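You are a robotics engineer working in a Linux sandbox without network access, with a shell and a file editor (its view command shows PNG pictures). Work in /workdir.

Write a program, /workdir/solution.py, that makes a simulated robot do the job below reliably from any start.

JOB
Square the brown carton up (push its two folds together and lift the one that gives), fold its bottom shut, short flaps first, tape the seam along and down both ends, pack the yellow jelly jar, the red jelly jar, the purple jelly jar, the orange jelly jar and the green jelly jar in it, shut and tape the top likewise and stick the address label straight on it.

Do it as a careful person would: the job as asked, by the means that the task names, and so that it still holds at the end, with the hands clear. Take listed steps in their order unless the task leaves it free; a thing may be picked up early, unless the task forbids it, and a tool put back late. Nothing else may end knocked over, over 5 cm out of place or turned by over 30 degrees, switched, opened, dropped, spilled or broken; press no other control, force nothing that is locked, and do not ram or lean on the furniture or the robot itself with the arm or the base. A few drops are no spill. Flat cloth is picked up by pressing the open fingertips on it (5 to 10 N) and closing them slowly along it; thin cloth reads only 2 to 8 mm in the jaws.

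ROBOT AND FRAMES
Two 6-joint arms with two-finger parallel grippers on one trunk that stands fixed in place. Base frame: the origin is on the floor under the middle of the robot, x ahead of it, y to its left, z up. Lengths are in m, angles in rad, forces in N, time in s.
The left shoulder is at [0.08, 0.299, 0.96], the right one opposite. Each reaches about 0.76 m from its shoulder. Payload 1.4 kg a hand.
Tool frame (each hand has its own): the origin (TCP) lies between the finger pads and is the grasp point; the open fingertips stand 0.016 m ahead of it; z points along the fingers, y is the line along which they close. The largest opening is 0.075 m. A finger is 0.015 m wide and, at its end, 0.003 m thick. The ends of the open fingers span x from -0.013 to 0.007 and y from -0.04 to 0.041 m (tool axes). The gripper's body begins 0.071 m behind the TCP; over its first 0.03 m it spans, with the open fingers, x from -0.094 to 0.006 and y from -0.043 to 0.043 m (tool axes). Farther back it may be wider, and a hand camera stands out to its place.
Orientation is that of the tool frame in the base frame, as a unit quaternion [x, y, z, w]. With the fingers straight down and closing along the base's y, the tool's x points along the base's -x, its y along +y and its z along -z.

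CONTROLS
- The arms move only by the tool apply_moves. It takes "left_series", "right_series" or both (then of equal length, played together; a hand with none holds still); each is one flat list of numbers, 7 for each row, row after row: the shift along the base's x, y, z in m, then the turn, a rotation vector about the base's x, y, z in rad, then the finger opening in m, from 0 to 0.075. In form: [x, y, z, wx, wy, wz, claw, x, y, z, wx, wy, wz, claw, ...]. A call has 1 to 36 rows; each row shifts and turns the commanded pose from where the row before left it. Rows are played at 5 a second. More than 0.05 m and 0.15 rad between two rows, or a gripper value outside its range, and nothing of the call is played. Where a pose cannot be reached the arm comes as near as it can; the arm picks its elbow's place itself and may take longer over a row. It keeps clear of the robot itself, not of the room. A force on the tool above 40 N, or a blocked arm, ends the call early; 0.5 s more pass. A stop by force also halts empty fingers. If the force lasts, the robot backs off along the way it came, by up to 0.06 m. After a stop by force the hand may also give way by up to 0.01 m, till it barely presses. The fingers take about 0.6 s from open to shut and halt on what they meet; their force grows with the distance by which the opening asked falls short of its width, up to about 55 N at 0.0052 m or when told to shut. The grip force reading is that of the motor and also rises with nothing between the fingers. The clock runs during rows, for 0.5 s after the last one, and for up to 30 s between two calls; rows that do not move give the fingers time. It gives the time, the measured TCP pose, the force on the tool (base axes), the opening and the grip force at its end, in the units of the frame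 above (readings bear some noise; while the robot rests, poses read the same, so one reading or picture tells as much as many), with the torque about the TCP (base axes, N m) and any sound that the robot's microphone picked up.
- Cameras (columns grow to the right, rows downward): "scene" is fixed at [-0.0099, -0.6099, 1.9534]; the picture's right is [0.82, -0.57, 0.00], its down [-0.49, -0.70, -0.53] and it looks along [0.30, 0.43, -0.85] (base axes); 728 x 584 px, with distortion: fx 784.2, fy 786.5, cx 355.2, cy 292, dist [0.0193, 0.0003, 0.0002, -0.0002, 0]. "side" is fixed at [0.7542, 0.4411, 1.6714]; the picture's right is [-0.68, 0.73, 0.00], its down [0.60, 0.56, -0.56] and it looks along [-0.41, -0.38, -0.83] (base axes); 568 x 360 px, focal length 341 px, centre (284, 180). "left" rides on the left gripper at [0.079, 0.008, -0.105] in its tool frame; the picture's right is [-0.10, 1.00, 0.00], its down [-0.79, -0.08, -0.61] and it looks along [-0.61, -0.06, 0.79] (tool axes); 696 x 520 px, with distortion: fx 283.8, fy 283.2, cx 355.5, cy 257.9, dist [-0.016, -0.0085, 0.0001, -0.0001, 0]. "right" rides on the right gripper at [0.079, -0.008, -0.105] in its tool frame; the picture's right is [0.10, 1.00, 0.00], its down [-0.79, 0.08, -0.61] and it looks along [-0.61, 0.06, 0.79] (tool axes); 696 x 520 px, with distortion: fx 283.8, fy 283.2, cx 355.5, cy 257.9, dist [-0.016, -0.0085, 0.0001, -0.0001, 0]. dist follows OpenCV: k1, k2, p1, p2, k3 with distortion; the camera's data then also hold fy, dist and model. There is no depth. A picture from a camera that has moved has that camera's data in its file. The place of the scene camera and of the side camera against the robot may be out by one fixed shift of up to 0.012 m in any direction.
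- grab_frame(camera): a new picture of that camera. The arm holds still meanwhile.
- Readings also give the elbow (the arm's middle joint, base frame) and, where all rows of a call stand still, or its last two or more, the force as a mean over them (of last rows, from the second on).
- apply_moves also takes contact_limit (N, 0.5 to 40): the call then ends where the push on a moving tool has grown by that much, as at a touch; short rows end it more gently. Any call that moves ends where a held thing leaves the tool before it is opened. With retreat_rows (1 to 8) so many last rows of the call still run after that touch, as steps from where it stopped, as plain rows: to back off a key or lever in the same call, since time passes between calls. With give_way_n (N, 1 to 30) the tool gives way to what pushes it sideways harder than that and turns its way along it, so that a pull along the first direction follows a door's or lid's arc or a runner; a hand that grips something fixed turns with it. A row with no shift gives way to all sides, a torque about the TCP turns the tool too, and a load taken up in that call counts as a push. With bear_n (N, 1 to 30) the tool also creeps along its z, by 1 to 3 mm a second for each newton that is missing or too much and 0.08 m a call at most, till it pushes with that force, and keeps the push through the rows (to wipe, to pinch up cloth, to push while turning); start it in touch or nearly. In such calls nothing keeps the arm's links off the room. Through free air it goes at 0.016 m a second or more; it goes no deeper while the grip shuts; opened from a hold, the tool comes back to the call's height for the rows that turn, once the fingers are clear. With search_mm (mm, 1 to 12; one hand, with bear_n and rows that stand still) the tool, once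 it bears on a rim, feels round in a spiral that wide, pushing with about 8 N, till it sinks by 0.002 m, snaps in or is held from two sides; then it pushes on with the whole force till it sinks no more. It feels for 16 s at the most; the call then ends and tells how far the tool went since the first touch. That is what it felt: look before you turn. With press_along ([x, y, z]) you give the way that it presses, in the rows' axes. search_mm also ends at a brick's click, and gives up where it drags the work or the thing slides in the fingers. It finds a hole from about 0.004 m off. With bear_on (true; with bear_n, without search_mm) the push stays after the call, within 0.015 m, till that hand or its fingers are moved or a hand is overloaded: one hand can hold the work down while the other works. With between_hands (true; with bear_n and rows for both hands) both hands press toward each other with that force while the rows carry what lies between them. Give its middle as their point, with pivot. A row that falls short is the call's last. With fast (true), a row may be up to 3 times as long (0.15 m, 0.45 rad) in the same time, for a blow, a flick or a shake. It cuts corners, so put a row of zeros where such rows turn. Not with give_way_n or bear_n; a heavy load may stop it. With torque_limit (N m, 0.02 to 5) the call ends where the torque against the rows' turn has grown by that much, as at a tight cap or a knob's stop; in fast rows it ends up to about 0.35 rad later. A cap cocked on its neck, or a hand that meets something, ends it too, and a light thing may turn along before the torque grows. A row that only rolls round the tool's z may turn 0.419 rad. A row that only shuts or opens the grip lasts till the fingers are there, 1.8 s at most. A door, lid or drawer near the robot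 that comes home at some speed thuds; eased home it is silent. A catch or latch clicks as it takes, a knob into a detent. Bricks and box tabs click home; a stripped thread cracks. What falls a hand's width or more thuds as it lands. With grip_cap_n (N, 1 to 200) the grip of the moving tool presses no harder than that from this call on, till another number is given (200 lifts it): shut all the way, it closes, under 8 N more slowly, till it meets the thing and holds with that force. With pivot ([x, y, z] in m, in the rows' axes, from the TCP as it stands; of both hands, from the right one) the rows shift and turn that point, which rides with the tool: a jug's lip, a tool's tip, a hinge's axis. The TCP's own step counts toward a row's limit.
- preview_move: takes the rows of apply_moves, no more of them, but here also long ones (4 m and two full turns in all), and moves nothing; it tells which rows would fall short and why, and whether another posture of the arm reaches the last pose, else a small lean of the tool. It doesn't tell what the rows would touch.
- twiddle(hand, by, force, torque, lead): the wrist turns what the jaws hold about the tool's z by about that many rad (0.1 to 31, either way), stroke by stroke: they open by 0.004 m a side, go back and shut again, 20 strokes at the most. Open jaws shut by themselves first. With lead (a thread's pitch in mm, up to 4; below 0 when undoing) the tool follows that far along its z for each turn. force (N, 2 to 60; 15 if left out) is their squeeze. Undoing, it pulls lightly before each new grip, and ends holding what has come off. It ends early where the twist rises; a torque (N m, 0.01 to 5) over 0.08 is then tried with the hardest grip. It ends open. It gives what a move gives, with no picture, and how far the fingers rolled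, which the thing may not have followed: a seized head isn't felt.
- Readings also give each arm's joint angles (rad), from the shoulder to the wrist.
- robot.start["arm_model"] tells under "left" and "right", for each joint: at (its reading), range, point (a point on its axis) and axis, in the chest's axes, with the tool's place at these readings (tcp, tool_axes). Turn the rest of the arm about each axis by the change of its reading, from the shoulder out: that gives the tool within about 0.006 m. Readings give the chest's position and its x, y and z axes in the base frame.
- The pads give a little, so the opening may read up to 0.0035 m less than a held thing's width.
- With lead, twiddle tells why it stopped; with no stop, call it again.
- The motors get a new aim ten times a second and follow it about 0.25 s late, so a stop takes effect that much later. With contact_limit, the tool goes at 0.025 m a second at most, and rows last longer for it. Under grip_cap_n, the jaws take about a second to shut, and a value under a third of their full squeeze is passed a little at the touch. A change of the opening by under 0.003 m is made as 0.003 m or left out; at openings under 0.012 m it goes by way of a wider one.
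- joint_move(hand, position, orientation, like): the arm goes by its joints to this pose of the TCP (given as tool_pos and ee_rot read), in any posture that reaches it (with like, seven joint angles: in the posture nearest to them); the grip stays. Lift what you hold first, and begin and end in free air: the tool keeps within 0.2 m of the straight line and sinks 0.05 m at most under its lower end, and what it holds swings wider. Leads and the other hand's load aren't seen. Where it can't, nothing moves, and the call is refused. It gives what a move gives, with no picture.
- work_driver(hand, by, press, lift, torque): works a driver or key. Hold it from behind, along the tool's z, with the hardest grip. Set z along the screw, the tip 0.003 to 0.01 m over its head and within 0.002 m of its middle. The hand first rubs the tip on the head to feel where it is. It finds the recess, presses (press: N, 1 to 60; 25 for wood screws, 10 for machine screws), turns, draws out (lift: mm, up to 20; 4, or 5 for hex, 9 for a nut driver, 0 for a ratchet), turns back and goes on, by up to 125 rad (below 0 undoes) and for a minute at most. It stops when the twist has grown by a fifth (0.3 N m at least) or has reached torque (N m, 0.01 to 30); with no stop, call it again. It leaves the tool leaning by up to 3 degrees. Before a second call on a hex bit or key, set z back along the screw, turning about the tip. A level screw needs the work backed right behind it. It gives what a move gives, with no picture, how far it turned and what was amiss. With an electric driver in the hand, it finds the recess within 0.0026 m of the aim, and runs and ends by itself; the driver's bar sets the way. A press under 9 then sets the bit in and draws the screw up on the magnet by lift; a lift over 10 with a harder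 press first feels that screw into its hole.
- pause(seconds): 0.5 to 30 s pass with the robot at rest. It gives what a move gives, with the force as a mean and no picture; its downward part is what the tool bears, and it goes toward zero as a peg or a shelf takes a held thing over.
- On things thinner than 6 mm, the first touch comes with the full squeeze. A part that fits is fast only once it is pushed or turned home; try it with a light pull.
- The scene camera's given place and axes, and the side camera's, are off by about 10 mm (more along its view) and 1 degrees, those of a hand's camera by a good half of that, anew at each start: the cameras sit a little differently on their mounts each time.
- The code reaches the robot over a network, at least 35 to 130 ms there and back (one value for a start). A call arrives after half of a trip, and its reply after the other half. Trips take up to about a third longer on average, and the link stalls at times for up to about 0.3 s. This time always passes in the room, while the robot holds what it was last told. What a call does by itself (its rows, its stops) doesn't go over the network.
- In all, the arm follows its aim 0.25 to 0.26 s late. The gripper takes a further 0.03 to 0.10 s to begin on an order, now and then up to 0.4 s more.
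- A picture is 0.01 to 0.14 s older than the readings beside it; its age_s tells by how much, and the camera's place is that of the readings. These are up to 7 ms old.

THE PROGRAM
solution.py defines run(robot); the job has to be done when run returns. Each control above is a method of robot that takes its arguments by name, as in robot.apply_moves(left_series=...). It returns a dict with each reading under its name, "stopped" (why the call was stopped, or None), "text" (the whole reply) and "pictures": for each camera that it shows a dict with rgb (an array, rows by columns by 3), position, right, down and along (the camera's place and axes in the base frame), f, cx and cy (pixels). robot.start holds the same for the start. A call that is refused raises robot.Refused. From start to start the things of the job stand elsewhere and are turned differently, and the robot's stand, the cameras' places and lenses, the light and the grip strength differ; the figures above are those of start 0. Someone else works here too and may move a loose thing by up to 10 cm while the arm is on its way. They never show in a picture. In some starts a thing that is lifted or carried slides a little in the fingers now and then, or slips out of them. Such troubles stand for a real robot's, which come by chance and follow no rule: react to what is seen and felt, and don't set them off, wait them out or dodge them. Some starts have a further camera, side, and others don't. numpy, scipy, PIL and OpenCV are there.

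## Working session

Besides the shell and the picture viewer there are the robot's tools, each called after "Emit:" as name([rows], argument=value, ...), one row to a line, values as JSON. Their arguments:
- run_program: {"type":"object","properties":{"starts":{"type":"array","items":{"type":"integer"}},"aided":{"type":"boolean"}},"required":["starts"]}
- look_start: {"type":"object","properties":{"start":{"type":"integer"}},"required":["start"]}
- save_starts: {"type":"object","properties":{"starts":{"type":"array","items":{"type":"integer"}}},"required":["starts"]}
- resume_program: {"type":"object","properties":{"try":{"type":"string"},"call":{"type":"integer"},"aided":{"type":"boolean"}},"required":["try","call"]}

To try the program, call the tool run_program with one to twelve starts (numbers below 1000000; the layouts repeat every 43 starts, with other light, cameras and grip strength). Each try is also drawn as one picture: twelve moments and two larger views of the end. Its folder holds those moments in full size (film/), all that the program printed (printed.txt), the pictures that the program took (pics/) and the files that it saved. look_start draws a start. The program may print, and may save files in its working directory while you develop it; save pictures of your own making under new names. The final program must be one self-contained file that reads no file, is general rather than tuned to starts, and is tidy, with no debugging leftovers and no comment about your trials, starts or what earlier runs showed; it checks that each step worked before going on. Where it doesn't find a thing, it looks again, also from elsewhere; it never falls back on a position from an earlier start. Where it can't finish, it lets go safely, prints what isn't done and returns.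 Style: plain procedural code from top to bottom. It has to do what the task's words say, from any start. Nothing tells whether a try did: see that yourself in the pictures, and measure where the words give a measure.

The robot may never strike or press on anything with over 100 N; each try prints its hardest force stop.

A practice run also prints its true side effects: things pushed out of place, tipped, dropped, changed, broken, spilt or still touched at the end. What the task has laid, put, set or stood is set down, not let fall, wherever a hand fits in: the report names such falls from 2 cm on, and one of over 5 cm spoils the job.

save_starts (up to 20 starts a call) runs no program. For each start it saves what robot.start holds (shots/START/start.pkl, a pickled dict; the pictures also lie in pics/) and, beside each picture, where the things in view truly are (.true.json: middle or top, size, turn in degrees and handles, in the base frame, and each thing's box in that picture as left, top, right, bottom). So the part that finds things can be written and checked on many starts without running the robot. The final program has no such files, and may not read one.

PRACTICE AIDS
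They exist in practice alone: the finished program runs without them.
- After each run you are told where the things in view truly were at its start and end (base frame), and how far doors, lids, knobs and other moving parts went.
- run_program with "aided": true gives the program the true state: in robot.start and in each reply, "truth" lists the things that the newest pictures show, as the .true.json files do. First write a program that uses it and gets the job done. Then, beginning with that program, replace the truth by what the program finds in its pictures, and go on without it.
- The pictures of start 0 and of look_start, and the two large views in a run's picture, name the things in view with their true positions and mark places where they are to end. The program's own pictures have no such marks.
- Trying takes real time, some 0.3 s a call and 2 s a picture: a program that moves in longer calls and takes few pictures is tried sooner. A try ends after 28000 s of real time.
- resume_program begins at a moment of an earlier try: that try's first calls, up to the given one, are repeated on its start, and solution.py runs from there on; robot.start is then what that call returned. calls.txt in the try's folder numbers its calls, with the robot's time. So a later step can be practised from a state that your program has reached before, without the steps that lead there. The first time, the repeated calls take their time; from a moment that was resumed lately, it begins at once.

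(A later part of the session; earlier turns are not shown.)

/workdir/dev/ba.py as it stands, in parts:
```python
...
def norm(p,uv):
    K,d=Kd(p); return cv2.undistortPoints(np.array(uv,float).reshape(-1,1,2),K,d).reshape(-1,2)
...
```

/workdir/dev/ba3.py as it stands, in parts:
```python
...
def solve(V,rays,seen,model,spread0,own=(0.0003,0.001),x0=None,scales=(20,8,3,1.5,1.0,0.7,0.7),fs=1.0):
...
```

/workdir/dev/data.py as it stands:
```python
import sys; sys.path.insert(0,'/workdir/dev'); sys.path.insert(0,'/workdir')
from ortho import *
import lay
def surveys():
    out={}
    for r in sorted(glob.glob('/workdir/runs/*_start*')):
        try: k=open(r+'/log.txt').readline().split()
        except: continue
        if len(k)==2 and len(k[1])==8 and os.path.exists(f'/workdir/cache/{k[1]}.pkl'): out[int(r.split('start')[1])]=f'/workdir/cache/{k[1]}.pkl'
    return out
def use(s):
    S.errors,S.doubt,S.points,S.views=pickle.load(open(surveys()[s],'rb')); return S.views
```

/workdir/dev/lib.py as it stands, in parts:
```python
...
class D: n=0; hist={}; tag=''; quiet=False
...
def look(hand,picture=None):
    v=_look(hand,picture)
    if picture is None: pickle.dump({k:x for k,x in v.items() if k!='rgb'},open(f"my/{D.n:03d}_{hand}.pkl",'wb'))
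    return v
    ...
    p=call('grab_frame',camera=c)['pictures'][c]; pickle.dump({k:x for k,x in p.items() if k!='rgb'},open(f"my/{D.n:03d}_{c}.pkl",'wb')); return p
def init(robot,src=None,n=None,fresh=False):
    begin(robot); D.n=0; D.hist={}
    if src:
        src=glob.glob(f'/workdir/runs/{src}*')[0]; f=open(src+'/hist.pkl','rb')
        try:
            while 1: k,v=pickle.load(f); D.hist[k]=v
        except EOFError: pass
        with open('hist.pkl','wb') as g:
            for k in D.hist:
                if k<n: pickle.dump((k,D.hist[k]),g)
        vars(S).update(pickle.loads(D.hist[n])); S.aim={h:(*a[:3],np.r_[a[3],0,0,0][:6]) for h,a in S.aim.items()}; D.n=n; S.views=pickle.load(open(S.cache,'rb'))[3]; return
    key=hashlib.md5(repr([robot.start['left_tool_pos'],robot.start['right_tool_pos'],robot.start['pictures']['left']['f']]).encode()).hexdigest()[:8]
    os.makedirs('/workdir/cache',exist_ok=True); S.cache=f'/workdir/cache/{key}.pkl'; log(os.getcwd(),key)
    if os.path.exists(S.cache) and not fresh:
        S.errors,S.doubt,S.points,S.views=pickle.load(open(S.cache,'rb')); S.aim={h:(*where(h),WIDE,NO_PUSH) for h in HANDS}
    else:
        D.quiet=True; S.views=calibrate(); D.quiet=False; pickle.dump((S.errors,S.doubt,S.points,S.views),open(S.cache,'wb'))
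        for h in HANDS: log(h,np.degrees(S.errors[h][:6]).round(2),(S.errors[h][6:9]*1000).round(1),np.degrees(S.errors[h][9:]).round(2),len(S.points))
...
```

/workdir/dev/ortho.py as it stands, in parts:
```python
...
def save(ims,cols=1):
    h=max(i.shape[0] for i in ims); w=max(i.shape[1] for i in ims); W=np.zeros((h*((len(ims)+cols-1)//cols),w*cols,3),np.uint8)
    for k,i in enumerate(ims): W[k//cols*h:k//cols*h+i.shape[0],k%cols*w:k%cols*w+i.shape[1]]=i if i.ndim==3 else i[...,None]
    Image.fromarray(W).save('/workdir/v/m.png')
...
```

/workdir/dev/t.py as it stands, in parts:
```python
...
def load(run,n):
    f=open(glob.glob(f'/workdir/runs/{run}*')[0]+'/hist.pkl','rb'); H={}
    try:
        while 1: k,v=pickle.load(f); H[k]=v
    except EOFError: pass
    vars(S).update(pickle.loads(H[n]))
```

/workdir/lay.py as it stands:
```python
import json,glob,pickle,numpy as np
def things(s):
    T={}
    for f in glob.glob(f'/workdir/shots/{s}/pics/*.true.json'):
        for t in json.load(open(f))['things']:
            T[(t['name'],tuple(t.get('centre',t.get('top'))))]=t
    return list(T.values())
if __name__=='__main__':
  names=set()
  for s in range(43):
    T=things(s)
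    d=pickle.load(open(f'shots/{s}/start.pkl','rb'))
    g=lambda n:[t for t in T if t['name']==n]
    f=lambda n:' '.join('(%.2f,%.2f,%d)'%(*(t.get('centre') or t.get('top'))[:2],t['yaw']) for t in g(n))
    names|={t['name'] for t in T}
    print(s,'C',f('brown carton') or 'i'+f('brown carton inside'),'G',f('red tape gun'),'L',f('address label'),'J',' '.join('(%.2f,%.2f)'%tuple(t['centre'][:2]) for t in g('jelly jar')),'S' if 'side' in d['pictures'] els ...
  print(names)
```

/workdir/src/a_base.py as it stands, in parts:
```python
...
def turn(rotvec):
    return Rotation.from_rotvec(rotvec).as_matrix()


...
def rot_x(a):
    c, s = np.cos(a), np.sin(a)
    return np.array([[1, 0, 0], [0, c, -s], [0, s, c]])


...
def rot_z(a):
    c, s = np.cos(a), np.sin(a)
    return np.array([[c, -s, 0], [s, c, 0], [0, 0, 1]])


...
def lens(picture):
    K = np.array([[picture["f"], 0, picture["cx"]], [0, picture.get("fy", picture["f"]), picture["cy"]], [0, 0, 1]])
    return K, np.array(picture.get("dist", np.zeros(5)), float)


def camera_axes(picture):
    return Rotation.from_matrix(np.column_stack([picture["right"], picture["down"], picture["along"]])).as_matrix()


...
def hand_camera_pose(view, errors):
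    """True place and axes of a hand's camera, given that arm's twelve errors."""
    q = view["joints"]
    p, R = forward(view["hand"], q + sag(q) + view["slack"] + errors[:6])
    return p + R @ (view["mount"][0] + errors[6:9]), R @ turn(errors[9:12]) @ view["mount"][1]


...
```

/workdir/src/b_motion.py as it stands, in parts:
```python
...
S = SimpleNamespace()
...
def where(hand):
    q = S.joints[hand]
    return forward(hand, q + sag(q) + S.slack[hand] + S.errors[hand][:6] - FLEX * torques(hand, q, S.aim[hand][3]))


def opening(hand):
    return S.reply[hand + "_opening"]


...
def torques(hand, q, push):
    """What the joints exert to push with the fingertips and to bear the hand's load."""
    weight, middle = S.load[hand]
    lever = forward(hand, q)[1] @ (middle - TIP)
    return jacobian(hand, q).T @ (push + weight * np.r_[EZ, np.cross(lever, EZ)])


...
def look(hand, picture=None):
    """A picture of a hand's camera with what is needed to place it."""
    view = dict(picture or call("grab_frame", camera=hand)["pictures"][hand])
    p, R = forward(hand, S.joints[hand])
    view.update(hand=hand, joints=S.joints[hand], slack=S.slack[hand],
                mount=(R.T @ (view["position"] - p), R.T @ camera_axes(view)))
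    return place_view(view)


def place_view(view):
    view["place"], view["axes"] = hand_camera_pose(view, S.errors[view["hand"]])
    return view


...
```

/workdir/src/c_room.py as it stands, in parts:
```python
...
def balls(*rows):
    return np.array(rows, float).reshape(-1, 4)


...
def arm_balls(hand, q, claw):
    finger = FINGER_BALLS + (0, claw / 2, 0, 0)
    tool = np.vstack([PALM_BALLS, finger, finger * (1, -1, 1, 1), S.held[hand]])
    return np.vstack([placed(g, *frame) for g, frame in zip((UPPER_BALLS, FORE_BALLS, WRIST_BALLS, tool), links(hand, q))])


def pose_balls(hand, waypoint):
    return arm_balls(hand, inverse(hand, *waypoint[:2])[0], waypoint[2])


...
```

View /workdir/v/m.png

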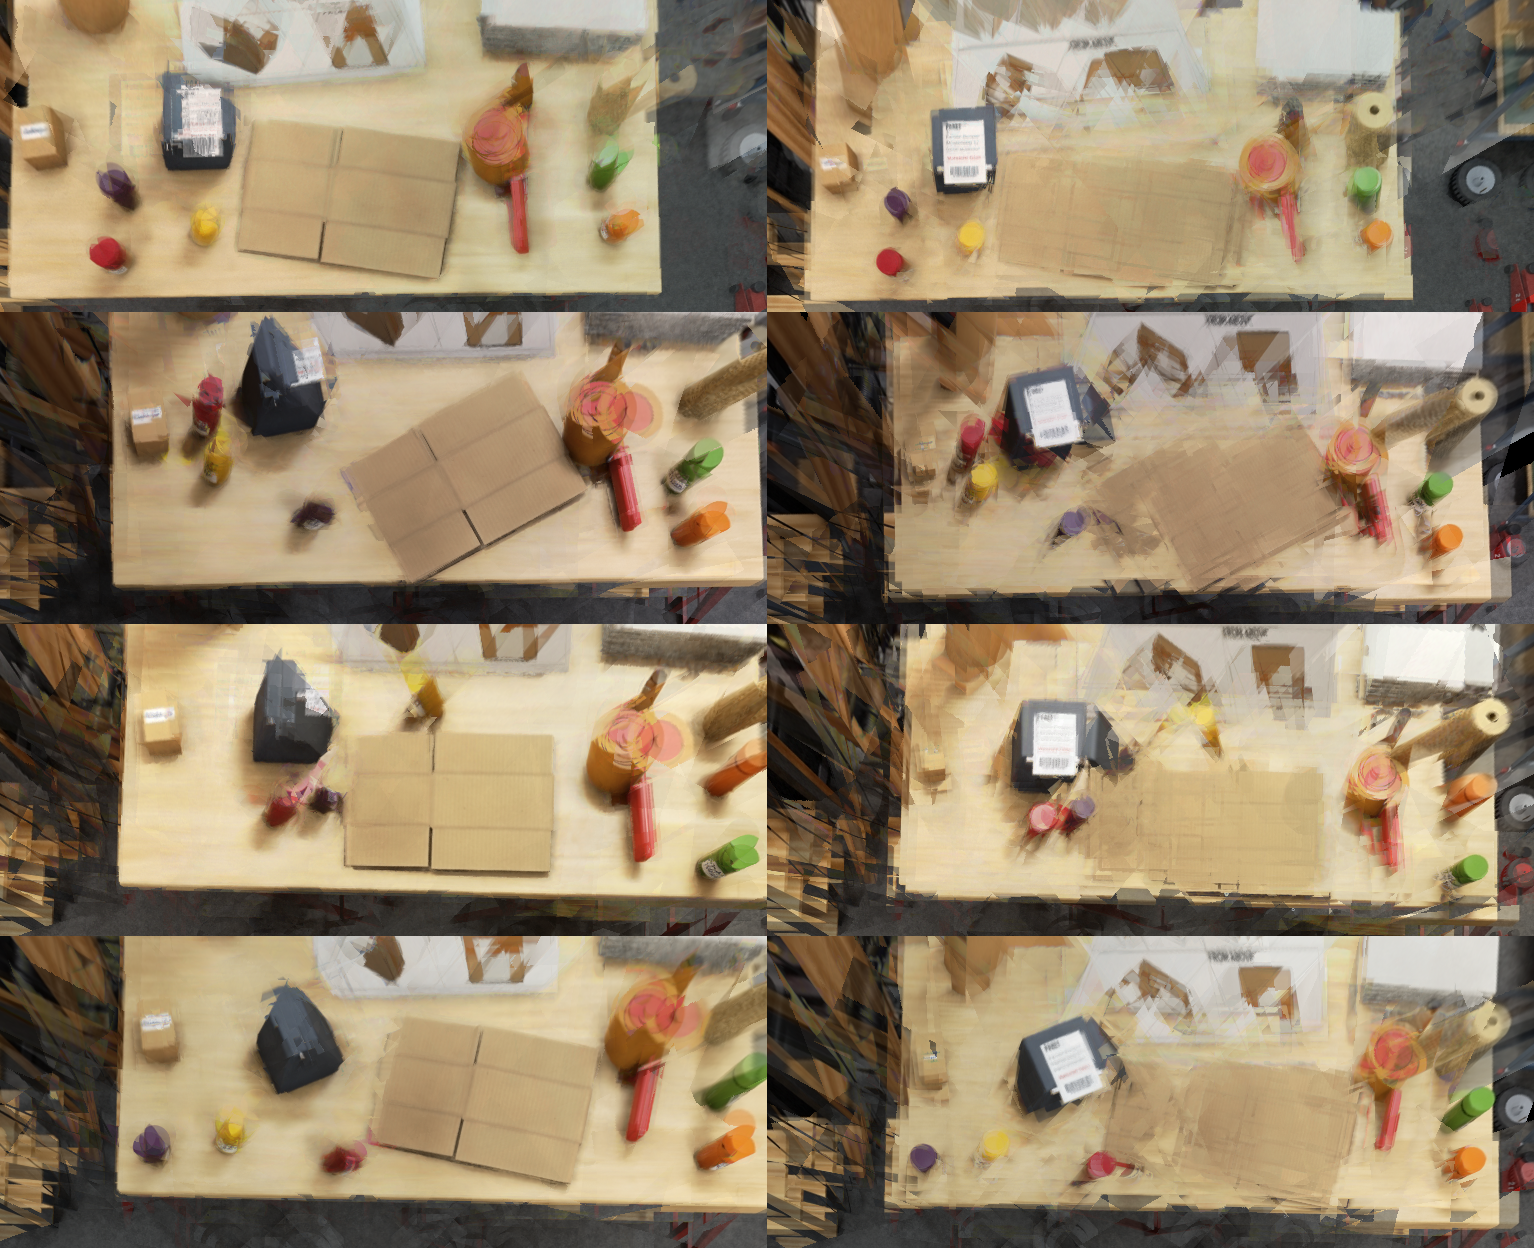

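```bash
cd /workdir; cat > src/d_carton.py <<'E'


# ---------------------------------------------------------------- the carton's shape
# Its frame: u along the seam, w across it, z out of the opening that is worked on, origin in that opening's middle.
# Flaps, in this order: at -u, +u (the short ones), -w, +w (the long ones); they stand at 0 and lie shut at 90 degrees.

HALF_LENGTH, HALF_WIDTH, WALL, FLAP, CARD = 0.11, 0.075, 0.101, 0.076, 0.0035
CLUTTER, BACK = 0.075, 0.7
LYING, STANDING = rot_x(np.pi / 2), np.eye(3)


def carton(x, y, table, yaw, skew, flaps, stance, under):
    """The carton at rest on the table, with its walls and flaps as boxes."""
    across = vec(np.cos(rad(skew)), np.sin(rad(skew)), 0)
    aslant = vec(across[1], -across[0], 0)
    parts = []
    for k, (to, along, half, out) in enumerate([(-HALF_LENGTH * EX, across, HALF_WIDTH, -aslant), (HALF_LENGTH * EX, across, HALF_WIDTH, aslant),
                                                (-HALF_WIDTH * across, EX, HALF_LENGTH, -EY), (HALF_WIDTH * across, EX, HALF_LENGTH, EY)]):
        sunk = CARD * (k < 2)
        parts.append((to + out * CARD / 2 - EZ * WALL / 2, (along, EZ, out), (half, WALL / 2 - sunk)))
        for up, a, hinge in ((EZ, rad(flaps[k]), 0), (-EZ, rad(under), WALL)):
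            lies, face = up * np.cos(a) - out * np.sin(a), out * np.cos(a) + up * np.sin(a)
            parts.append((to - EZ * hinge - up * sunk + face * CARD / 2 + lies * FLAP / 2, (along, lies, face), (half - 0.003, FLAP / 2)))
    axes = rot_z(rad(yaw)) @ stance
    height = CARD + (HALF_WIDTH * across[1] if stance[2, 2] < 0.5 else WALL + (FLAP - CARD) * (under < 45))
    middle = vec(x, y, table + height)
    boxes = [(middle + axes @ m, axes @ np.array(A).T, vec(*half, CARD / 2)) for m, A, half in parts]
    return SimpleNamespace(middle=middle, axes=axes, table=table, yaw=yaw, skew=skew, flaps=np.array(flaps, float),
                           stance=stance, under=under, boxes=boxes)


def carton_boxes():
    return S.box.boxes
E
cat > src/e_see.py <<'E'


# ---------------------------------------------------------------- seeing

def project(view, points):
    """Pixels of points, and which of them the picture shows beside the arms."""
    local = (points - view["place"]) @ view["axes"]
    xy = local[..., :2] / np.maximum(local[..., 2:], 0.02)
    K, dist = lens(view)
    r2 = np.minimum((xy * xy).sum(-1, keepdims=True), 3)
    pixels = xy * (1 + dist[0] * r2 + dist[1] * r2 * r2) * (K[0, 0], K[1, 1]) + K[:2, 2]
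    index = np.clip(pixels + 0.5, 0, np.array(view["free"].shape[::-1]) - 1).astype(int)
    return pixels, view["free"][index[..., 1], index[..., 0]] & (local[..., 2] > 0.03)


def free_pixels(view):
    """Where neither this hand, nor the other arm, nor the picture's border is in the way."""
    free = np.zeros(view["rgb"].shape[:2], np.uint8)
    free[4:-4, 4:-4] = 1
    errors = S.errors[view["hand"]]
    tool = dict(view, place=view["mount"][0] + errors[6:9], axes=turn(errors[9:]) @ view["mount"][1], free=free)
    inner, outer = view["claw"] / 2 - 0.003, view["claw"] / 2 + 0.004
    finger = np.array([(0.009, inner, 0.017), (0.009, outer + 0.002, 0.017), (-0.012, inner, 0.017), (-0.09, inner, -0.04),
                       (-0.09, outer + 0.03, -0.04), (0.01, outer + 0.032, -0.038), (0.01, inner, -0.05), (0.01, outer + 0.03, -0.055)])
    palm = np.array([(x, y, z) for x in (-0.094, 0.01) for y in (-0.055, 0.055) for z in (-0.04, -0.085)])
    around = np.vstack([np.eye(3), -np.eye(3), CORNERS / np.sqrt(3)])
    outlines = [project(tool, part)[0] for part in (finger, finger * (1, -1, 1), palm)]
    outlines += [project(dict(view, free=free), ball[:3] + around * (ball[3] * 1.1 + 0.002))[0] for ball in view["other arm"]
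                 if (ball[:3] - view["place"]) @ view["axes"][:, 2] > ball[3] + 0.02]
    for outline in outlines:
        cv2.fillConvexPoly(free, cv2.convexHull(outline.astype(np.int32)), 0)
    return free > 0


def sample(image, pixels):
    flat = pixels.reshape(-1, pixels.shape[-2], 2).astype(np.float32)
    return cv2.remap(image, flat, None, cv2.INTER_LINEAR).reshape(pixels.shape[:-1] + image.shape[2:])


def grid(low, high, z, step):
    x, y = np.meshgrid(np.arange(low[0], high[0], step), np.arange(low[1], high[1], step), indexing="ij")
    return np.stack([x, y, np.full_like(x, z)], -1)


def consensus(views, points, images):
    """For each point the median of the images over the views that show it; zero where none does."""
    layers, count = [], 0
    for view, image in zip(views, images):
        pixels, shown = project(view, points)
        layers.append(np.where(shown[..., None], sample(np.atleast_3d(image), pixels).reshape(*shown.shape, -1), np.inf).astype(np.float32))
        count = count + shown[None, ..., None]
    layers = np.sort(layers, axis=0)
    middle = np.take_along_axis(layers, np.maximum(count - 1, 0) // 2, 0) + np.take_along_axis(layers, count // 2, 0)
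    return np.where(count > 0, middle / 2, 0)[0]


# An outline is a set of points on edges, the edges' directions, and boxes that can hide them.

CORNERS = np.array([(a, b, c) for a in (-1, 1) for b in (-1, 1) for c in (-1, 1)], float)
ALONG_EDGE = np.array([-0.75, -0.45, -0.15, 0.15, 0.45, 0.75])
EDGE_POINTS = np.array([np.roll([t, a, b], k) for k in range(3) for a in (-1, 1) for b in (-1, 1) for t in ALONG_EDGE])
EDGE_WAYS = np.repeat(np.eye(3), 4 * len(ALONG_EDGE), axis=0)


def box_edges(boxes, sides=2):
    count = 4 * len(ALONG_EDGE) * sides
    return (np.vstack([m + (EDGE_POINTS[:count] * half) @ A.T for m, A, half in boxes]),
            np.vstack([EDGE_WAYS[:count] @ A.T for _, A, _ in boxes]))


def circle(middle, radius, count=24):
    a = np.linspace(0, 2 * np.pi, count, endpoint=False)
    return middle + radius * np.column_stack([np.cos(a), np.sin(a), 0 * a]), np.column_stack([-np.sin(a), np.cos(a), 0 * a])


def hidden(points, eye, boxes):
    out = np.zeros(len(points), bool)
    for middle, axes, half in boxes:
        start, way = (points - middle) @ axes, (eye - points) @ axes + 1e-9
        a, b = (0.0003 - half - start) / way, (half - 0.0003 - start) / way
        out |= np.maximum(np.minimum(a, b).max(1), 0) < np.minimum(np.maximum(a, b).min(1), 1)
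    return out


def across_edges(view, outline, reach):
    """The outline's visible points: which they are, their pixels, the normals there, and how much edge lies along these."""
    points, ways, boxes = outline
    pixels, shown = project(view, points)
    along = project(view, points + 0.001 * ways)[0] - pixels
    length = np.linalg.norm(along, axis=1, keepdims=True)
    keep = np.flatnonzero(shown & (length[:, 0] > 0.15) & ~hidden(points, view["place"], boxes))
    along = along[keep] / length[keep]
    normal = along[:, ::-1] * (1, -1)
    if not len(keep):
        return keep, pixels[keep], normal, np.zeros((0, 2 * reach + 1))
    line = pixels[keep, None] + np.arange(-reach - 1, reach + 2)[:, None] * normal[:, None]
    colours = np.array([sample(view["smooth"], line + t * along[:, None]) for t in (-4, -2, 0, 2, 4)])
    steps = colours[:, :, 2:] - colours[:, :, :-2]
    strength = np.maximum(np.linalg.norm(steps.mean(0), axis=2) - np.linalg.norm(steps.std(0), axis=2), 0)
    index = np.clip(line[:, 1:-1], 0, np.array(view["free"].shape[::-1]) - 1).astype(int)
    return keep, pixels[keep], normal, strength * view["free"][index[..., 1], index[..., 0]]


def support(views, outline, tolerance=1.5):
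    """Which points lie on an edge in the pictures (0 to 1), summed over the views, and in how many they are visible."""
    found, visible = np.zeros((2, len(outline[0])))
    reach = int(2 * tolerance) + 1
    for view in views:
        keep, _, _, strength = across_edges(view, outline, reach + 1)
        found[keep] += (edge_peaks(strength) * np.exp(-0.5 * (np.arange(-reach, reach + 1) / tolerance) ** 2)).max(1, initial=0)
        visible[keep] += 1
    return found, visible


def edge_peaks(strength):
    inner = strength[:, 1:-1]
    return inner ** 2 / (inner ** 2 + 36) * (inner >= np.maximum(strength[:, :-2], strength[:, 2:]))


def fit_edges(views, shape, x, spread, scales=(8, 6, 4, 3, 2, 1.5, 1.2)):
    """Tunes the numbers x, each about as far as its spread, till shape(x) lies on the pictures' edges."""
    x0, spread = np.array(x, float), np.array(spread, float)
    z = np.zeros(len(x0))
    for scale in scales:
        outline = shape(x0 + z * spread)
        moved = np.array([shape(x0 + (z + 0.01 * d) * spread)[0] for d in np.eye(len(z))])
        reach = int(2.5 * scale) + 1
        offsets, slopes, peaks = np.arange(-reach, reach + 1), [], []
        for view in views:
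            keep, pixels, normal, strength = across_edges(view, outline, reach + 1)
            slopes.append(np.einsum("kni,ni->nk", project(view, moved[:, keep])[0] - pixels, normal) / 0.01)
            peaks.append(edge_peaks(strength))
        slopes, peaks, change = np.vstack(slopes), np.vstack(peaks), np.zeros(len(z))
        for _ in range(4):
            weight = peaks * np.exp(-0.5 * ((offsets - (slopes @ change)[:, None]) / scale) ** 2)
            weight /= (weight.sum(1, keepdims=True) + 0.25) * (scale + 2) ** 2
            change = np.linalg.solve(slopes.T @ (slopes * weight.sum(1, keepdims=True)) + np.eye(len(z)), slopes.T @ (weight @ offsets) - z)
        z += change
    found, visible = support(views, shape(x0 + z * spread))
    return x0 + z * spread, found.sum() / (visible.sum() + 5)


def match(layers, points, pattern, yaws):
    """Slides and turns a pattern over top-down layers; gives the best x, y, yaw and its score.

    The pattern holds, for each layer, rows of x, y and weight."""
    step = points[1, 0, 0] - points[0, 0, 0]
    size = int(max(np.hypot(*rows[:, :2].T).max() for rows in pattern) / step) + 2
    best = (None, -np.inf)
    for yaw in yaws:
        score = 0
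        for layer, rows in zip(layers, pattern):
            kernel = np.zeros((2 * size + 1, 2 * size + 1), np.float32)
            np.add.at(kernel, tuple(np.round(rows[:, :2] @ rot_z(rad(yaw))[:2, :2].T / step).astype(int).T + size), rows[:, 2])
            score = score + cv2.filter2D(layer.astype(np.float32), -1, kernel, borderType=cv2.BORDER_CONSTANT)
        at = np.unravel_index(score.argmax(), score.shape)
        if score[at] > best[1]:
            best = (vec(*points[at][:2], yaw), score[at])
    return best
E
cat > src/f_find.py <<'E'


# ---------------------------------------------------------------- finding the things

TABLE_LOW, TABLE_HIGH = (0.2, -0.76), (0.78, 0.7)


def weighted(points, total):
    return np.column_stack([points[:, :2], np.full(len(points), total / len(points))])


def carton_outline(box):
    return *box_edges(box.boxes), box.boxes


def fit_carton(views, box, spread, **options):
    """Spread: of place, table height, yaw, skew and flaps."""
    def made(x):
        return carton(*x[:5], x[5:], box.stance, box.under)

    x, score = fit_edges(views, lambda x: carton_outline(made(x)), [*box.middle[:2], box.table, box.yaw, box.skew, *box.flaps],
                         [spread[0], *spread[:4], *[spread[4]] * 4], **options)
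    return made(x), score


def find_flat_carton(views, heights):
    flat = carton(0, 0, 0, 0, 2, [0] * 4, LYING, 0)
    edges, _, boxes = carton_outline(flat)
    lines = edges[~hidden(edges, EZ, boxes)]
    pattern = np.vstack([weighted(lines, 1), weighted(np.vstack([lines + 0.009 * c for c in CORNERS[::2]]), -0.5)])
    fits = []
    for table in heights:
        points = grid(TABLE_LOW, TABLE_HIGH, table + 0.008, 0.002)
        top = consensus(views, points, [v["smooth"] for v in views])
        slope = np.linalg.norm([ndimage.gaussian_filter(top, (0.8, 0.8, 0), order=o) for o in ((1, 0, 0), (0, 1, 0))], axis=(0, 3))
        (x, y, yaw), _ = match([ndimage.gaussian_filter(slope ** 2 / (slope ** 2 + 9), 0.8)], points, [pattern], np.arange(-150, -29, 1.5))
        fits.append(fit_carton(views, carton(x, y, table, yaw, 2, [0] * 4, LYING, 0), (0.01, 0.01, 2, 0.1, 0.1), scales=(4, 3, 2, 2, 1.5, 1.2)))
    return max(fits, key=lambda fit: fit[1])
E
python3 - <<'E'
import re
s=open('/workdir/src/b_motion.py').read()
s=s.replace('''    view.update(hand=hand, joints=S.joints[hand], slack=S.slack[hand],
                mount=(R.T @ (view["position"] - p), R.T @ camera_axes(view)))
    return place_view(view)''','''    view.update(hand=hand, joints=S.joints[hand], slack=S.slack[hand] - FLEX * torques(hand, S.joints[hand], S.aim[hand][3]),
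                claw=opening(hand), mount=(R.T @ (view["position"] - p), R.T @ camera_axes(view)),
                smooth=cv2.GaussianBlur(view["rgb"].astype(np.float32), (0, 0), 0.7))
    view["other arm"] = pose_balls(OTHER[hand], (*where(OTHER[hand]), opening(OTHER[hand])))
    return place_view(view)''')
s=s.replace('''    view["place"], view["axes"] = hand_camera_pose(view, S.errors[view["hand"]])
''','''    view["place"], view["axes"] = hand_camera_pose(view, S.errors[view["hand"]])
    view["free"] = free_pixels(view)
''')
open('/workdir/src/b_motion.py','w').write(s)
s=open('/workdir/dev/lib.py').read()
s=s.replace("pickle.dump({k:x for k,x in v.items() if k!='rgb'},open(f\"my/{D.n:03d}_{hand}.pkl\"","pickle.dump({k:x for k,x in v.items() if k not in('rgb','smooth','free')},open(f\"my/{D.n:03d}_{hand}.pkl\"")
s=s.replace("def init(robot","""def revive(V):
    S.held=getattr(S,'held',{h:balls() for h in HANDS})
    for i,v in enumerate(V):
        v['smooth']=cv2.GaussianBlur(v['rgb'].astype(np.float32),(0,0),0.7); v.setdefault('claw',0.075)
        if 'other arm' not in v:
            o=V[i^1] if len(V)==20 else None; v['other arm']=arm_balls(o['hand'],o['joints']+S.errors[o['hand']][:6],0.075) if o else balls()
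        v['free']=free_pixels(v)
    return V
def lean(V): return [{k:x for k,x in v.items() if k not in('smooth','free')} for v in V]
def init(robot""")
s=s.replace("S.views=pickle.load(open(S.cache,'rb'))[3]; return","S.views=revive(pickle.load(open(S.cache,'rb'))[3]); return")
s=s.replace("S.errors,S.doubt,S.points,S.views=pickle.load(open(S.cache,'rb'));","S.errors,S.doubt,S.points,S.views=pickle.load(open(S.cache,'rb')); revive(S.views);")
s=s.replace("pickle.dump((S.errors,S.doubt,S.points,S.views)","pickle.dump((S.errors,S.doubt,S.points,lean(S.views))")
open('/workdir/dev/lib.py','w').write(s)
s=open('/workdir/dev/data.py').read()
s=s.replace("return S.views","return revive(S.views)")
s+='''
def overlay(v,outline,scale=1.0,margin=25,color=(0,255,0),crop=True):
    keep,px,nm,st=across_edges(v,outline,2)
    if len(keep)<3: return None
    lo=np.maximum(px.min(0)-margin,0).astype(int) if crop else np.zeros(2,int); hi=(px.max(0)+margin).astype(int) if crop else (9999,9999)
    im=cv2.resize(v['rgb'][lo[1]:hi[1],lo[0]:hi[0]],None,fx=scale,fy=scale,interpolation=cv2.INTER_CUBIC)
    for p,n,s in zip((px-lo+0.5)*scale-0.5,nm,st.max(1)):
        t=n[::-1]*(1,-1)*3; cv2.line(im,tuple(((p-t)*16).astype(int)),tuple(((p+t)*16).astype(int)),color if s>5 else (255,0,255),1,cv2.LINE_AA,4)
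    return im
def pack(ims,W=1500):
    x=y=h=0; pos=[]; ims=[i for i in ims if i is not None]
    for im in ims:
        if x and x+im.shape[1]>W: x=0; y+=h; h=0
        pos.append((x,y)); x+=im.shape[1]; h=max(h,im.shape[0])
    o=np.zeros((y+h,max(p[0]+i.shape[1] for p,i in zip(pos,ims)),3),np.uint8)
    for (x,y),im in zip(pos,ims): o[y:y+im.shape[0],x:x+im.shape[1]]=im if im.ndim==3 else im[...,None]
    Image.fromarray(o).save('/workdir/v/m.png')
def tr(s,name): return [t for t in lay.things(s) if t['name']==name]
'''
open('/workdir/dev/data.py','w').write(s)
E
cat > /tmp/a.py <<'E'
import sys; sys.path.insert(0,'/workdir/dev')
from data import *
ims=[]
for s in sorted(surveys()):
    V=use(s); t0=time.time(); b,sc=find_flat_carton(V,(0.732,0.748)); t=tr(s,'brown carton')[0]
    f=b.boxes[6][0]; print(s,round(sc,2),f,round(b.table,4),round(b.yaw,1),t['centre'],t['yaw'],round(time.time()-t0,1))
    if s==0: ims+=[overlay(V[k],carton_outline(b),2) for k in (9,16)]
pack(ims)
E
python3 /tmp/a.py
```

```text
0 0.67 [0.463 0.106 0.737] 0.7354 -98.6 [0.471, 0.103, 0.742] -99.0 6.7
1 0.66 [ 0.473 -0.112  0.737] 0.7353 -61.1 [0.484, -0.119, 0.742] -62.0 6.0
2 0.69 [0.494 0.074 0.731] 0.7292 -91.3 [0.495, 0.085, 0.742] -90.0 6.3
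9 0.37 [ 0.454 -0.289  0.728] 0.7264 -88.7 [0.514, 0.071, 0.742] -89.0 6.2
17 0.72 [0.449 0.099 0.732] 0.7307 -88.1 [0.445, 0.085, 0.742] -90.0 6.7
21 0.68 [ 0.488 -0.076  0.734] 0.7321 -91.5 [0.495, -0.065, 0.742] -90.0 6.4
29 0.69 [ 0.533 -0.143  0.733] 0.7316 -102.3 [0.531, -0.134, 0.742] -101.0 6.7
```

View /workdir/v/m.png

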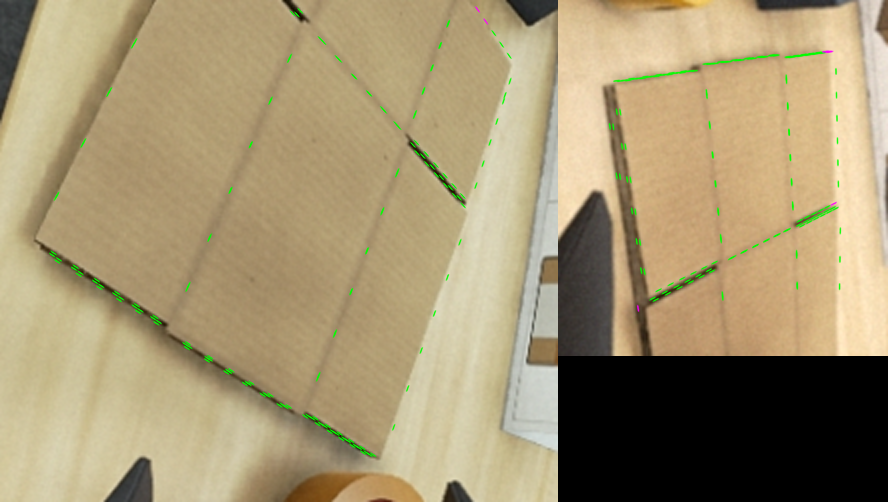

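```bash
cd /workdir; cat > /tmp/a.py <<'E'
import sys; sys.path.insert(0,'/workdir/dev')
from data import *
ims=[]
for s,(x,y,z,yaw) in {17:(0.449,0.099,0.7307,-88.1),0:(0.463,0.106,0.7354,-98.6),21:(0.488,-0.076,0.732,-91.5)}.items():
    V=use(s); c=vec(x,y,0)+rot_z(rad(yaw))@vec(0.075,0,0); A=rot_z(rad(yaw))
    for dz in (0.0,0.004,0.008,0.012,0.016,0.02):
        G=grid((-0.2,-0.14),(0.2,0.14),0,0.0005)@A.T+c+EZ*(z+dz); top=consensus(V,G,[v['smooth'] for v in V]).mean(2)
        # sharpness of slit / crease
        a=top[300:360,40:110].mean(1); sl=top[290:370,40:110].mean(1); sl2=top[290:370,450:520].mean(1); pr=top[420:700,:].mean(0); pl=top[60:280,:].mean(0)
        e=lambda p,lo,hi,sg:(lo+np.argmax(sg*np.gradient(p)[lo:hi]))*0.5-140
        m=lambda p,lo,hi:(lo+np.argmin(p[lo:hi]))*0.5-140
        print(s,dz,'slit',sl.min().round(),sl2.min().round(),'long ends',e(pr,5,45,-1),e(pr,5,45,1),e(pr,515,555,1),'crease',m(pr,160,200),m(pr,360,400),'depth',(pr[160:200].max()-pr[160:200].min()).round(1),'| short',e(pl,5,45,-1),e(pl,5,45,1),e(pl,515,555,1),m(pl,160,200),m(pl,360,400))
        if s==17 and dz==0.012: ims.append(consensus(V,G,[v['smooth'] for v in V]).astype(np.uint8).transpose(1,0,2)[::-1].copy())
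V=use(9); ims.append(consensus(V,grid(TABLE_LOW,TABLE_HIGH,0.744,0.002),[v['smooth'] for v in V]).astype(np.uint8)[::-1,::-1])
pack(ims,1600)
E
python3 /tmp/a.py
```

```text
17 0.0 slit 94.0 141.0 long ends -133.5 -122.5 137.0 crease -43.5 59.0 depth 8.4 | short -125.5 -120.0 132.0 -41.5 55.5
17 0.004 slit 72.0 139.0 long ends -134.0 -124.0 132.5 crease -47.0 57.5 depth 9.9 | short -125.5 -121.5 128.0 -43.0 51.5
17 0.008 slit 59.0 112.0 long ends -135.0 -125.0 130.0 crease -47.5 55.5 depth 12.3 | short -127.0 -121.5 126.5 -44.5 50.0
17 0.012 slit 55.0 94.0 long ends -136.0 -125.5 126.5 crease -48.0 55.0 depth 13.0 | short -128.0 -122.0 122.5 -46.0 48.5
17 0.016 slit 57.0 121.0 long ends -137.0 -125.5 123.0 crease -50.0 52.5 depth 13.3 | short -128.5 -122.5 119.5 -47.0 44.5
17 0.02 slit 70.0 141.0 long ends -137.5 -126.5 119.0 crease -52.0 45.5 depth 12.1 | short -129.0 -123.5 117.5 -48.5 41.0
0 0.0 slit 96.0 141.0 long ends -134.5 -124.5 136.0 crease -46.5 58.5 depth 14.1 | short -128.0 -120.5 128.0 -45.0 50.0
0 0.004 slit 78.0 134.0 long ends -135.0 -125.0 132.5 crease -47.5 55.5 depth 14.8 | short -128.5 -122.0 125.5 -46.0 48.5
0 0.008 slit 66.0 112.0 long ends -135.5 -125.5 128.5 crease -49.0 53.5 depth 15.0 | short -130.0 -123.0 120.5 -47.5 46.0
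0 0.012 slit 57.0 98.0 long ends -136.0 -126.5 125.5 crease -50.0 51.0 depth 14.8 | short -131.0 -124.0 118.5 -49.5 43.0
0 0.016 slit 63.0 138.0 long ends -135.5 -127.5 122.5 crease -51.5 48.5 depth 14.1 | short -132.5 -126.0 117.5 -51.0 40.0
0 0.02 slit 73.0 147.0 long ends -136.0 -129.0 117.5 crease -53.0 45.5 depth 12.9 | short -134.0 -127.0 117.5 -53.5 42.0
21 0.0 slit 152.0 161.0 long ends -134.0 -121.5 135.5 crease -42.5 59.5 depth 9.1 | short -126.5 -119.0 125.0 -43.0 51.5
21 0.004 slit 148.0 150.0 long ends -135.0 -123.0 131.5 crease -45.5 56.5 depth 10.6 | short -128.0 -120.5 121.0 -44.0 49.5
21 0.008 slit 112.0 106.0 long ends -136.5 -124.5 127.0 crease -47.5 55.5 depth 11.8 | short -129.5 -122.0 118.5 -45.5 47.0
21 0.012 slit 76.0 104.0 long ends -137.5 -126.0 122.5 crease -49.5 51.0 depth 12.3 | short -131.0 -123.0 117.5 -46.5 44.5
21 0.016 slit 75.0 130.0 long ends -137.5 -126.5 117.5 crease -52.0 46.5 depth 12.9 | short -132.0 -124.5 137.0 -50.0 42.5
21 0.02 slit 97.0 147.0 long ends -137.5 -128.0 117.5 crease -54.5 42.0 depth 9.9 | short -133.5 -126.0 136.0 -52.5 40.0
```

View /workdir/v/m.png

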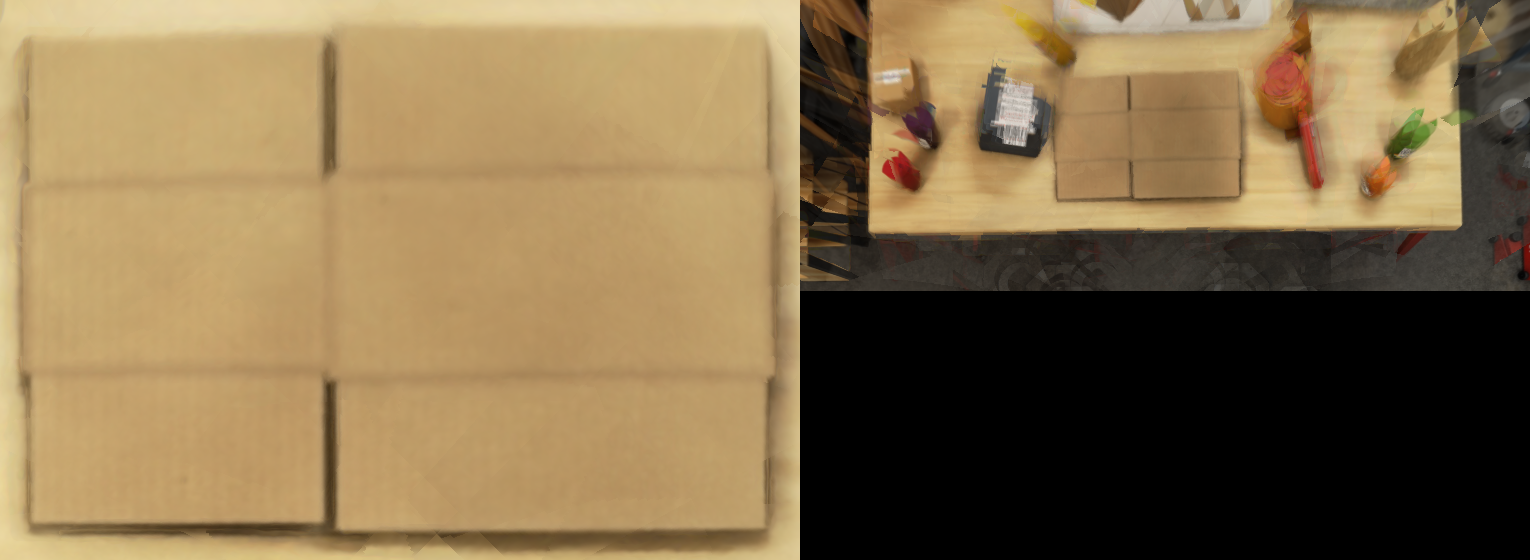

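```bash
cd /workdir; sed -i 's/0.11, 0.075, 0.101, 0.076, 0.0035/0.11, 0.075, 0.101, 0.075, 0.0035/' src/d_carton.py; sed -i 's/CORNERS\[::2\]\]), -0.5)/CORNERS[::2]]), -1)/' src/f_find.py
cat > /tmp/a.py <<'E'
import sys; sys.path.insert(0,'/workdir/dev')
from data import *
ims=[]; B={}
for s in sorted(surveys()):
    V=use(s); t0=time.time(); b,sc=find_flat_carton(V,(0.732,)); t=tr(s,'brown carton')[0]; B[s]=b
    f=b.boxes[6][0]; print(s,round(sc,2),f,round(b.table,4),round(b.yaw,1),t['centre'],t['yaw'],round(time.time()-t0,1))
pickle.dump(B,open('cache/flat.pk','wb'))
V=use(17); T_=B[17].table; G=rot_z(rad(7)); c=vec(0.6532,-0.3208,T_)
for dz in (0.003,0.03,0.04,0.046,0.052,0.058):
    P=grid((-0.3,-0.03),(0.03,0.12),dz,0.0005)@G.T+c; im=consensus(V,P,[v['smooth'] for v in V]).astype(np.uint8).transpose(1,0,2)[::-1].copy()
    for x in range(0,660,40):
        for y in range(0,300,40): cv2.circle(im,(x,y),1,(0,0,255),-1)
    cv2.putText(im,str(dz),(5,20),0,0.6,(0,0,255)); ims.append(im)
ims+=[V[k]['rgb'][0:330,100:600] for k in (3,7,13)]
pack(ims,1500)
E
python3 /tmp/a.py
```

```text
0 0.69 [0.461 0.106 0.737] 0.7357 -98.5 [0.471, 0.103, 0.742] -99.0 3.2
1 0.65 [ 0.472 -0.113  0.738] 0.7358 -61.1 [0.484, -0.119, 0.742] -62.0 3.0
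2 0.71 [0.493 0.074 0.731] 0.7295 -91.4 [0.495, 0.085, 0.742] -90.0 3.2
9 0.33 [ 0.455 -0.591  0.724] 0.7225 -90.5 [0.514, 0.071, 0.742] -89.0 3.2
17 0.73 [0.449 0.099 0.733] 0.7311 -88.0 [0.445, 0.085, 0.742] -90.0 3.4
21 0.69 [ 0.487 -0.077  0.734] 0.7322 -91.6 [0.495, -0.065, 0.742] -90.0 3.4
29 0.71 [ 0.532 -0.143  0.734] 0.7321 -102.1 [0.531, -0.134, 0.742] -101.0 3.5
```

View /workdir/v/m.png

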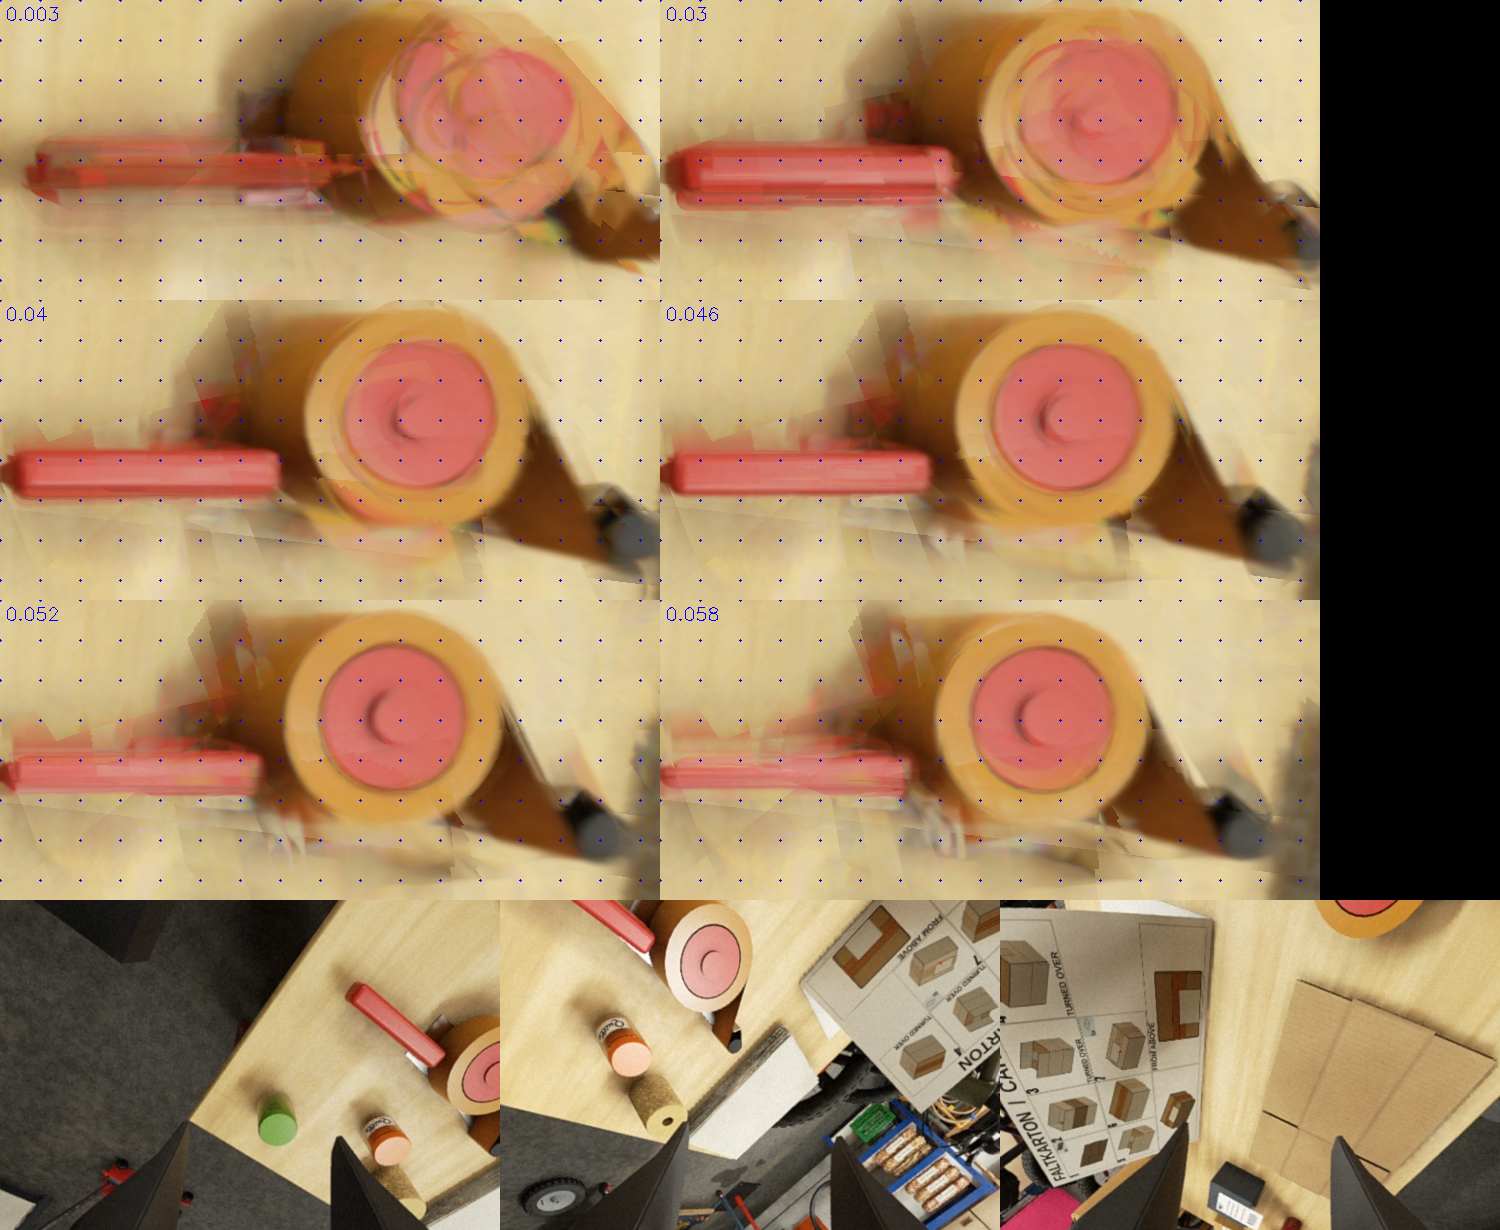

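```bash
cd /workdir; cat > /tmp/a.py <<'E'
import sys; sys.path.insert(0,'/workdir/dev')
from data import *
B=pickle.load(open('cache/flat.pk','rb')); ims=[]
def hsv(c): return cv2.cvtColor(np.float32(c).reshape(-1,1,3)/255,cv2.COLOR_RGB2HSV).reshape(-1,3)
for s in sorted(surveys()):
    V=use(s); b=B[s]; t=tr(s,'brown carton')[0]
    if s==9: b=carton(0.51,0,0.735,-88.5,2,[0]*4,LYING,0); f=vec(0.51,0.072,0)
    else: f=b.boxes[6][0]
    Q=rot_z(rad(b.yaw-t['yaw'])); m=lambda p:f*(1,1,0)+Q@((vec(*p)-t['centre'])*(1,1,0))
    out=f'{s}:'
    def stat(P):
        C=[]
        for v in V:
            px,ok=project(v,P[None])
            if ok.all(): C.append(hsv(np.median(sample(v['smooth'],px)[0],0))[0])
        C=np.array(C); C[:,0]=(C[:,0]+60)%360-60; q=np.percentile(C,[15,50,85],axis=0)
        return ' h%d/%d/%d s%d/%d/%d v%d |'%(*q[:,0],*(q[:,1]*100),q[1,2]*100)
    J=[(t2['centre']) for t2 in tr(s,'jelly jar')]
    R=sorted((stat(circle(m(c)+EZ*(b.table+0.065),0.008)[0]) for c in J),key=lambda x:int(x[2:].split('/')[1]))
    print(s,''.join(R)); print('    carton',stat(circle(b.middle,0.02)[0]),'table',stat(circle(vec(0.35,-0.3,b.table),0.01)[0]))
E
python3 /tmp/a.py
```

```text
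0  h-45/-44/-42 s22/34/40 v32 | h-2/-2/-2 s73/75/80 v67 | h27/31/32 s34/72/80 v84 | h43/45/46 s55/67/78 v90 | h94/100/110 s20/38/49 v73 |
    carton  h34/37/40 s34/37/40 v70 | table  h43/46/47 s24/27/29 v75 |
1  h-5/-3/-2 s61/63/77 v62 | h27/28/29 s67/79/81 v89 | h42/45/46 s40/63/75 v82 | h90/90/90 s52/52/52 v67 | h10/281/294 s15/20/45 v41 |
    carton  h29/30/32 s35/36/37 v67 | table  h34/35/36 s21/22/25 v82 |
2  h-6/-3/-3 s59/76/80 v58 | h25/28/28 s57/75/82 v86 | h48/48/48 s66/77/81 v80 | h92/93/93 s49/52/55 v64 | h-51/256/290 s19/22/24 v43 |
    carton  h31/34/35 s36/36/38 v66 | table  h38/38/39 s23/24/26 v85 |
9  h-31/-29/-26 s49/51/52 v28 | h0/0/0 s83/84/84 v63 | h25/27/27 s47/69/83 v88 | h42/45/47 s49/71/86 v85 | h85/86/88 s48/60/62 v58 |
    carton  h32/33/34 s47/48/51 v59 | table  h43/43/44 s33/34/36 v88 |
17  h-33/-33/-28 s27/37/43 v40 | h0/0/2 s45/66/76 v74 | h28/29/29 s31/53/69 v92 | h48/48/53 s50/75/77 v94 | h83/84/85 s19/37/58 v72 |
    carton  h34/35/36 s45/45/46 v74 | table  h41/41/42 s35/38/41 v81 |
21  h-39/-35/-30 s2/17/47 v55 | h-2/-1/0 s10/34/63 v83 | h31/31/31 s58/60/62 v92 | h47/49/49 s41/53/58 v92 | h84/84/85 s53/59/63 v68 |
    carton  h39/40/40 s37/38/39 v80 | table  h36/37/40 s36/37/41 v67 |
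29  h-6/-3/-3 s38/67/72 v66 | h29/30/31 s76/80/83 v91 | h46/48/49 s42/71/80 v85 | h89/89/89 s59/59/59 v69 | h-54/119/296 s20/27/40 v35 |
    carton  h34/35/36 s37/37/39 v73 | table  h40/41/41 s25/26/27 v85 |
```

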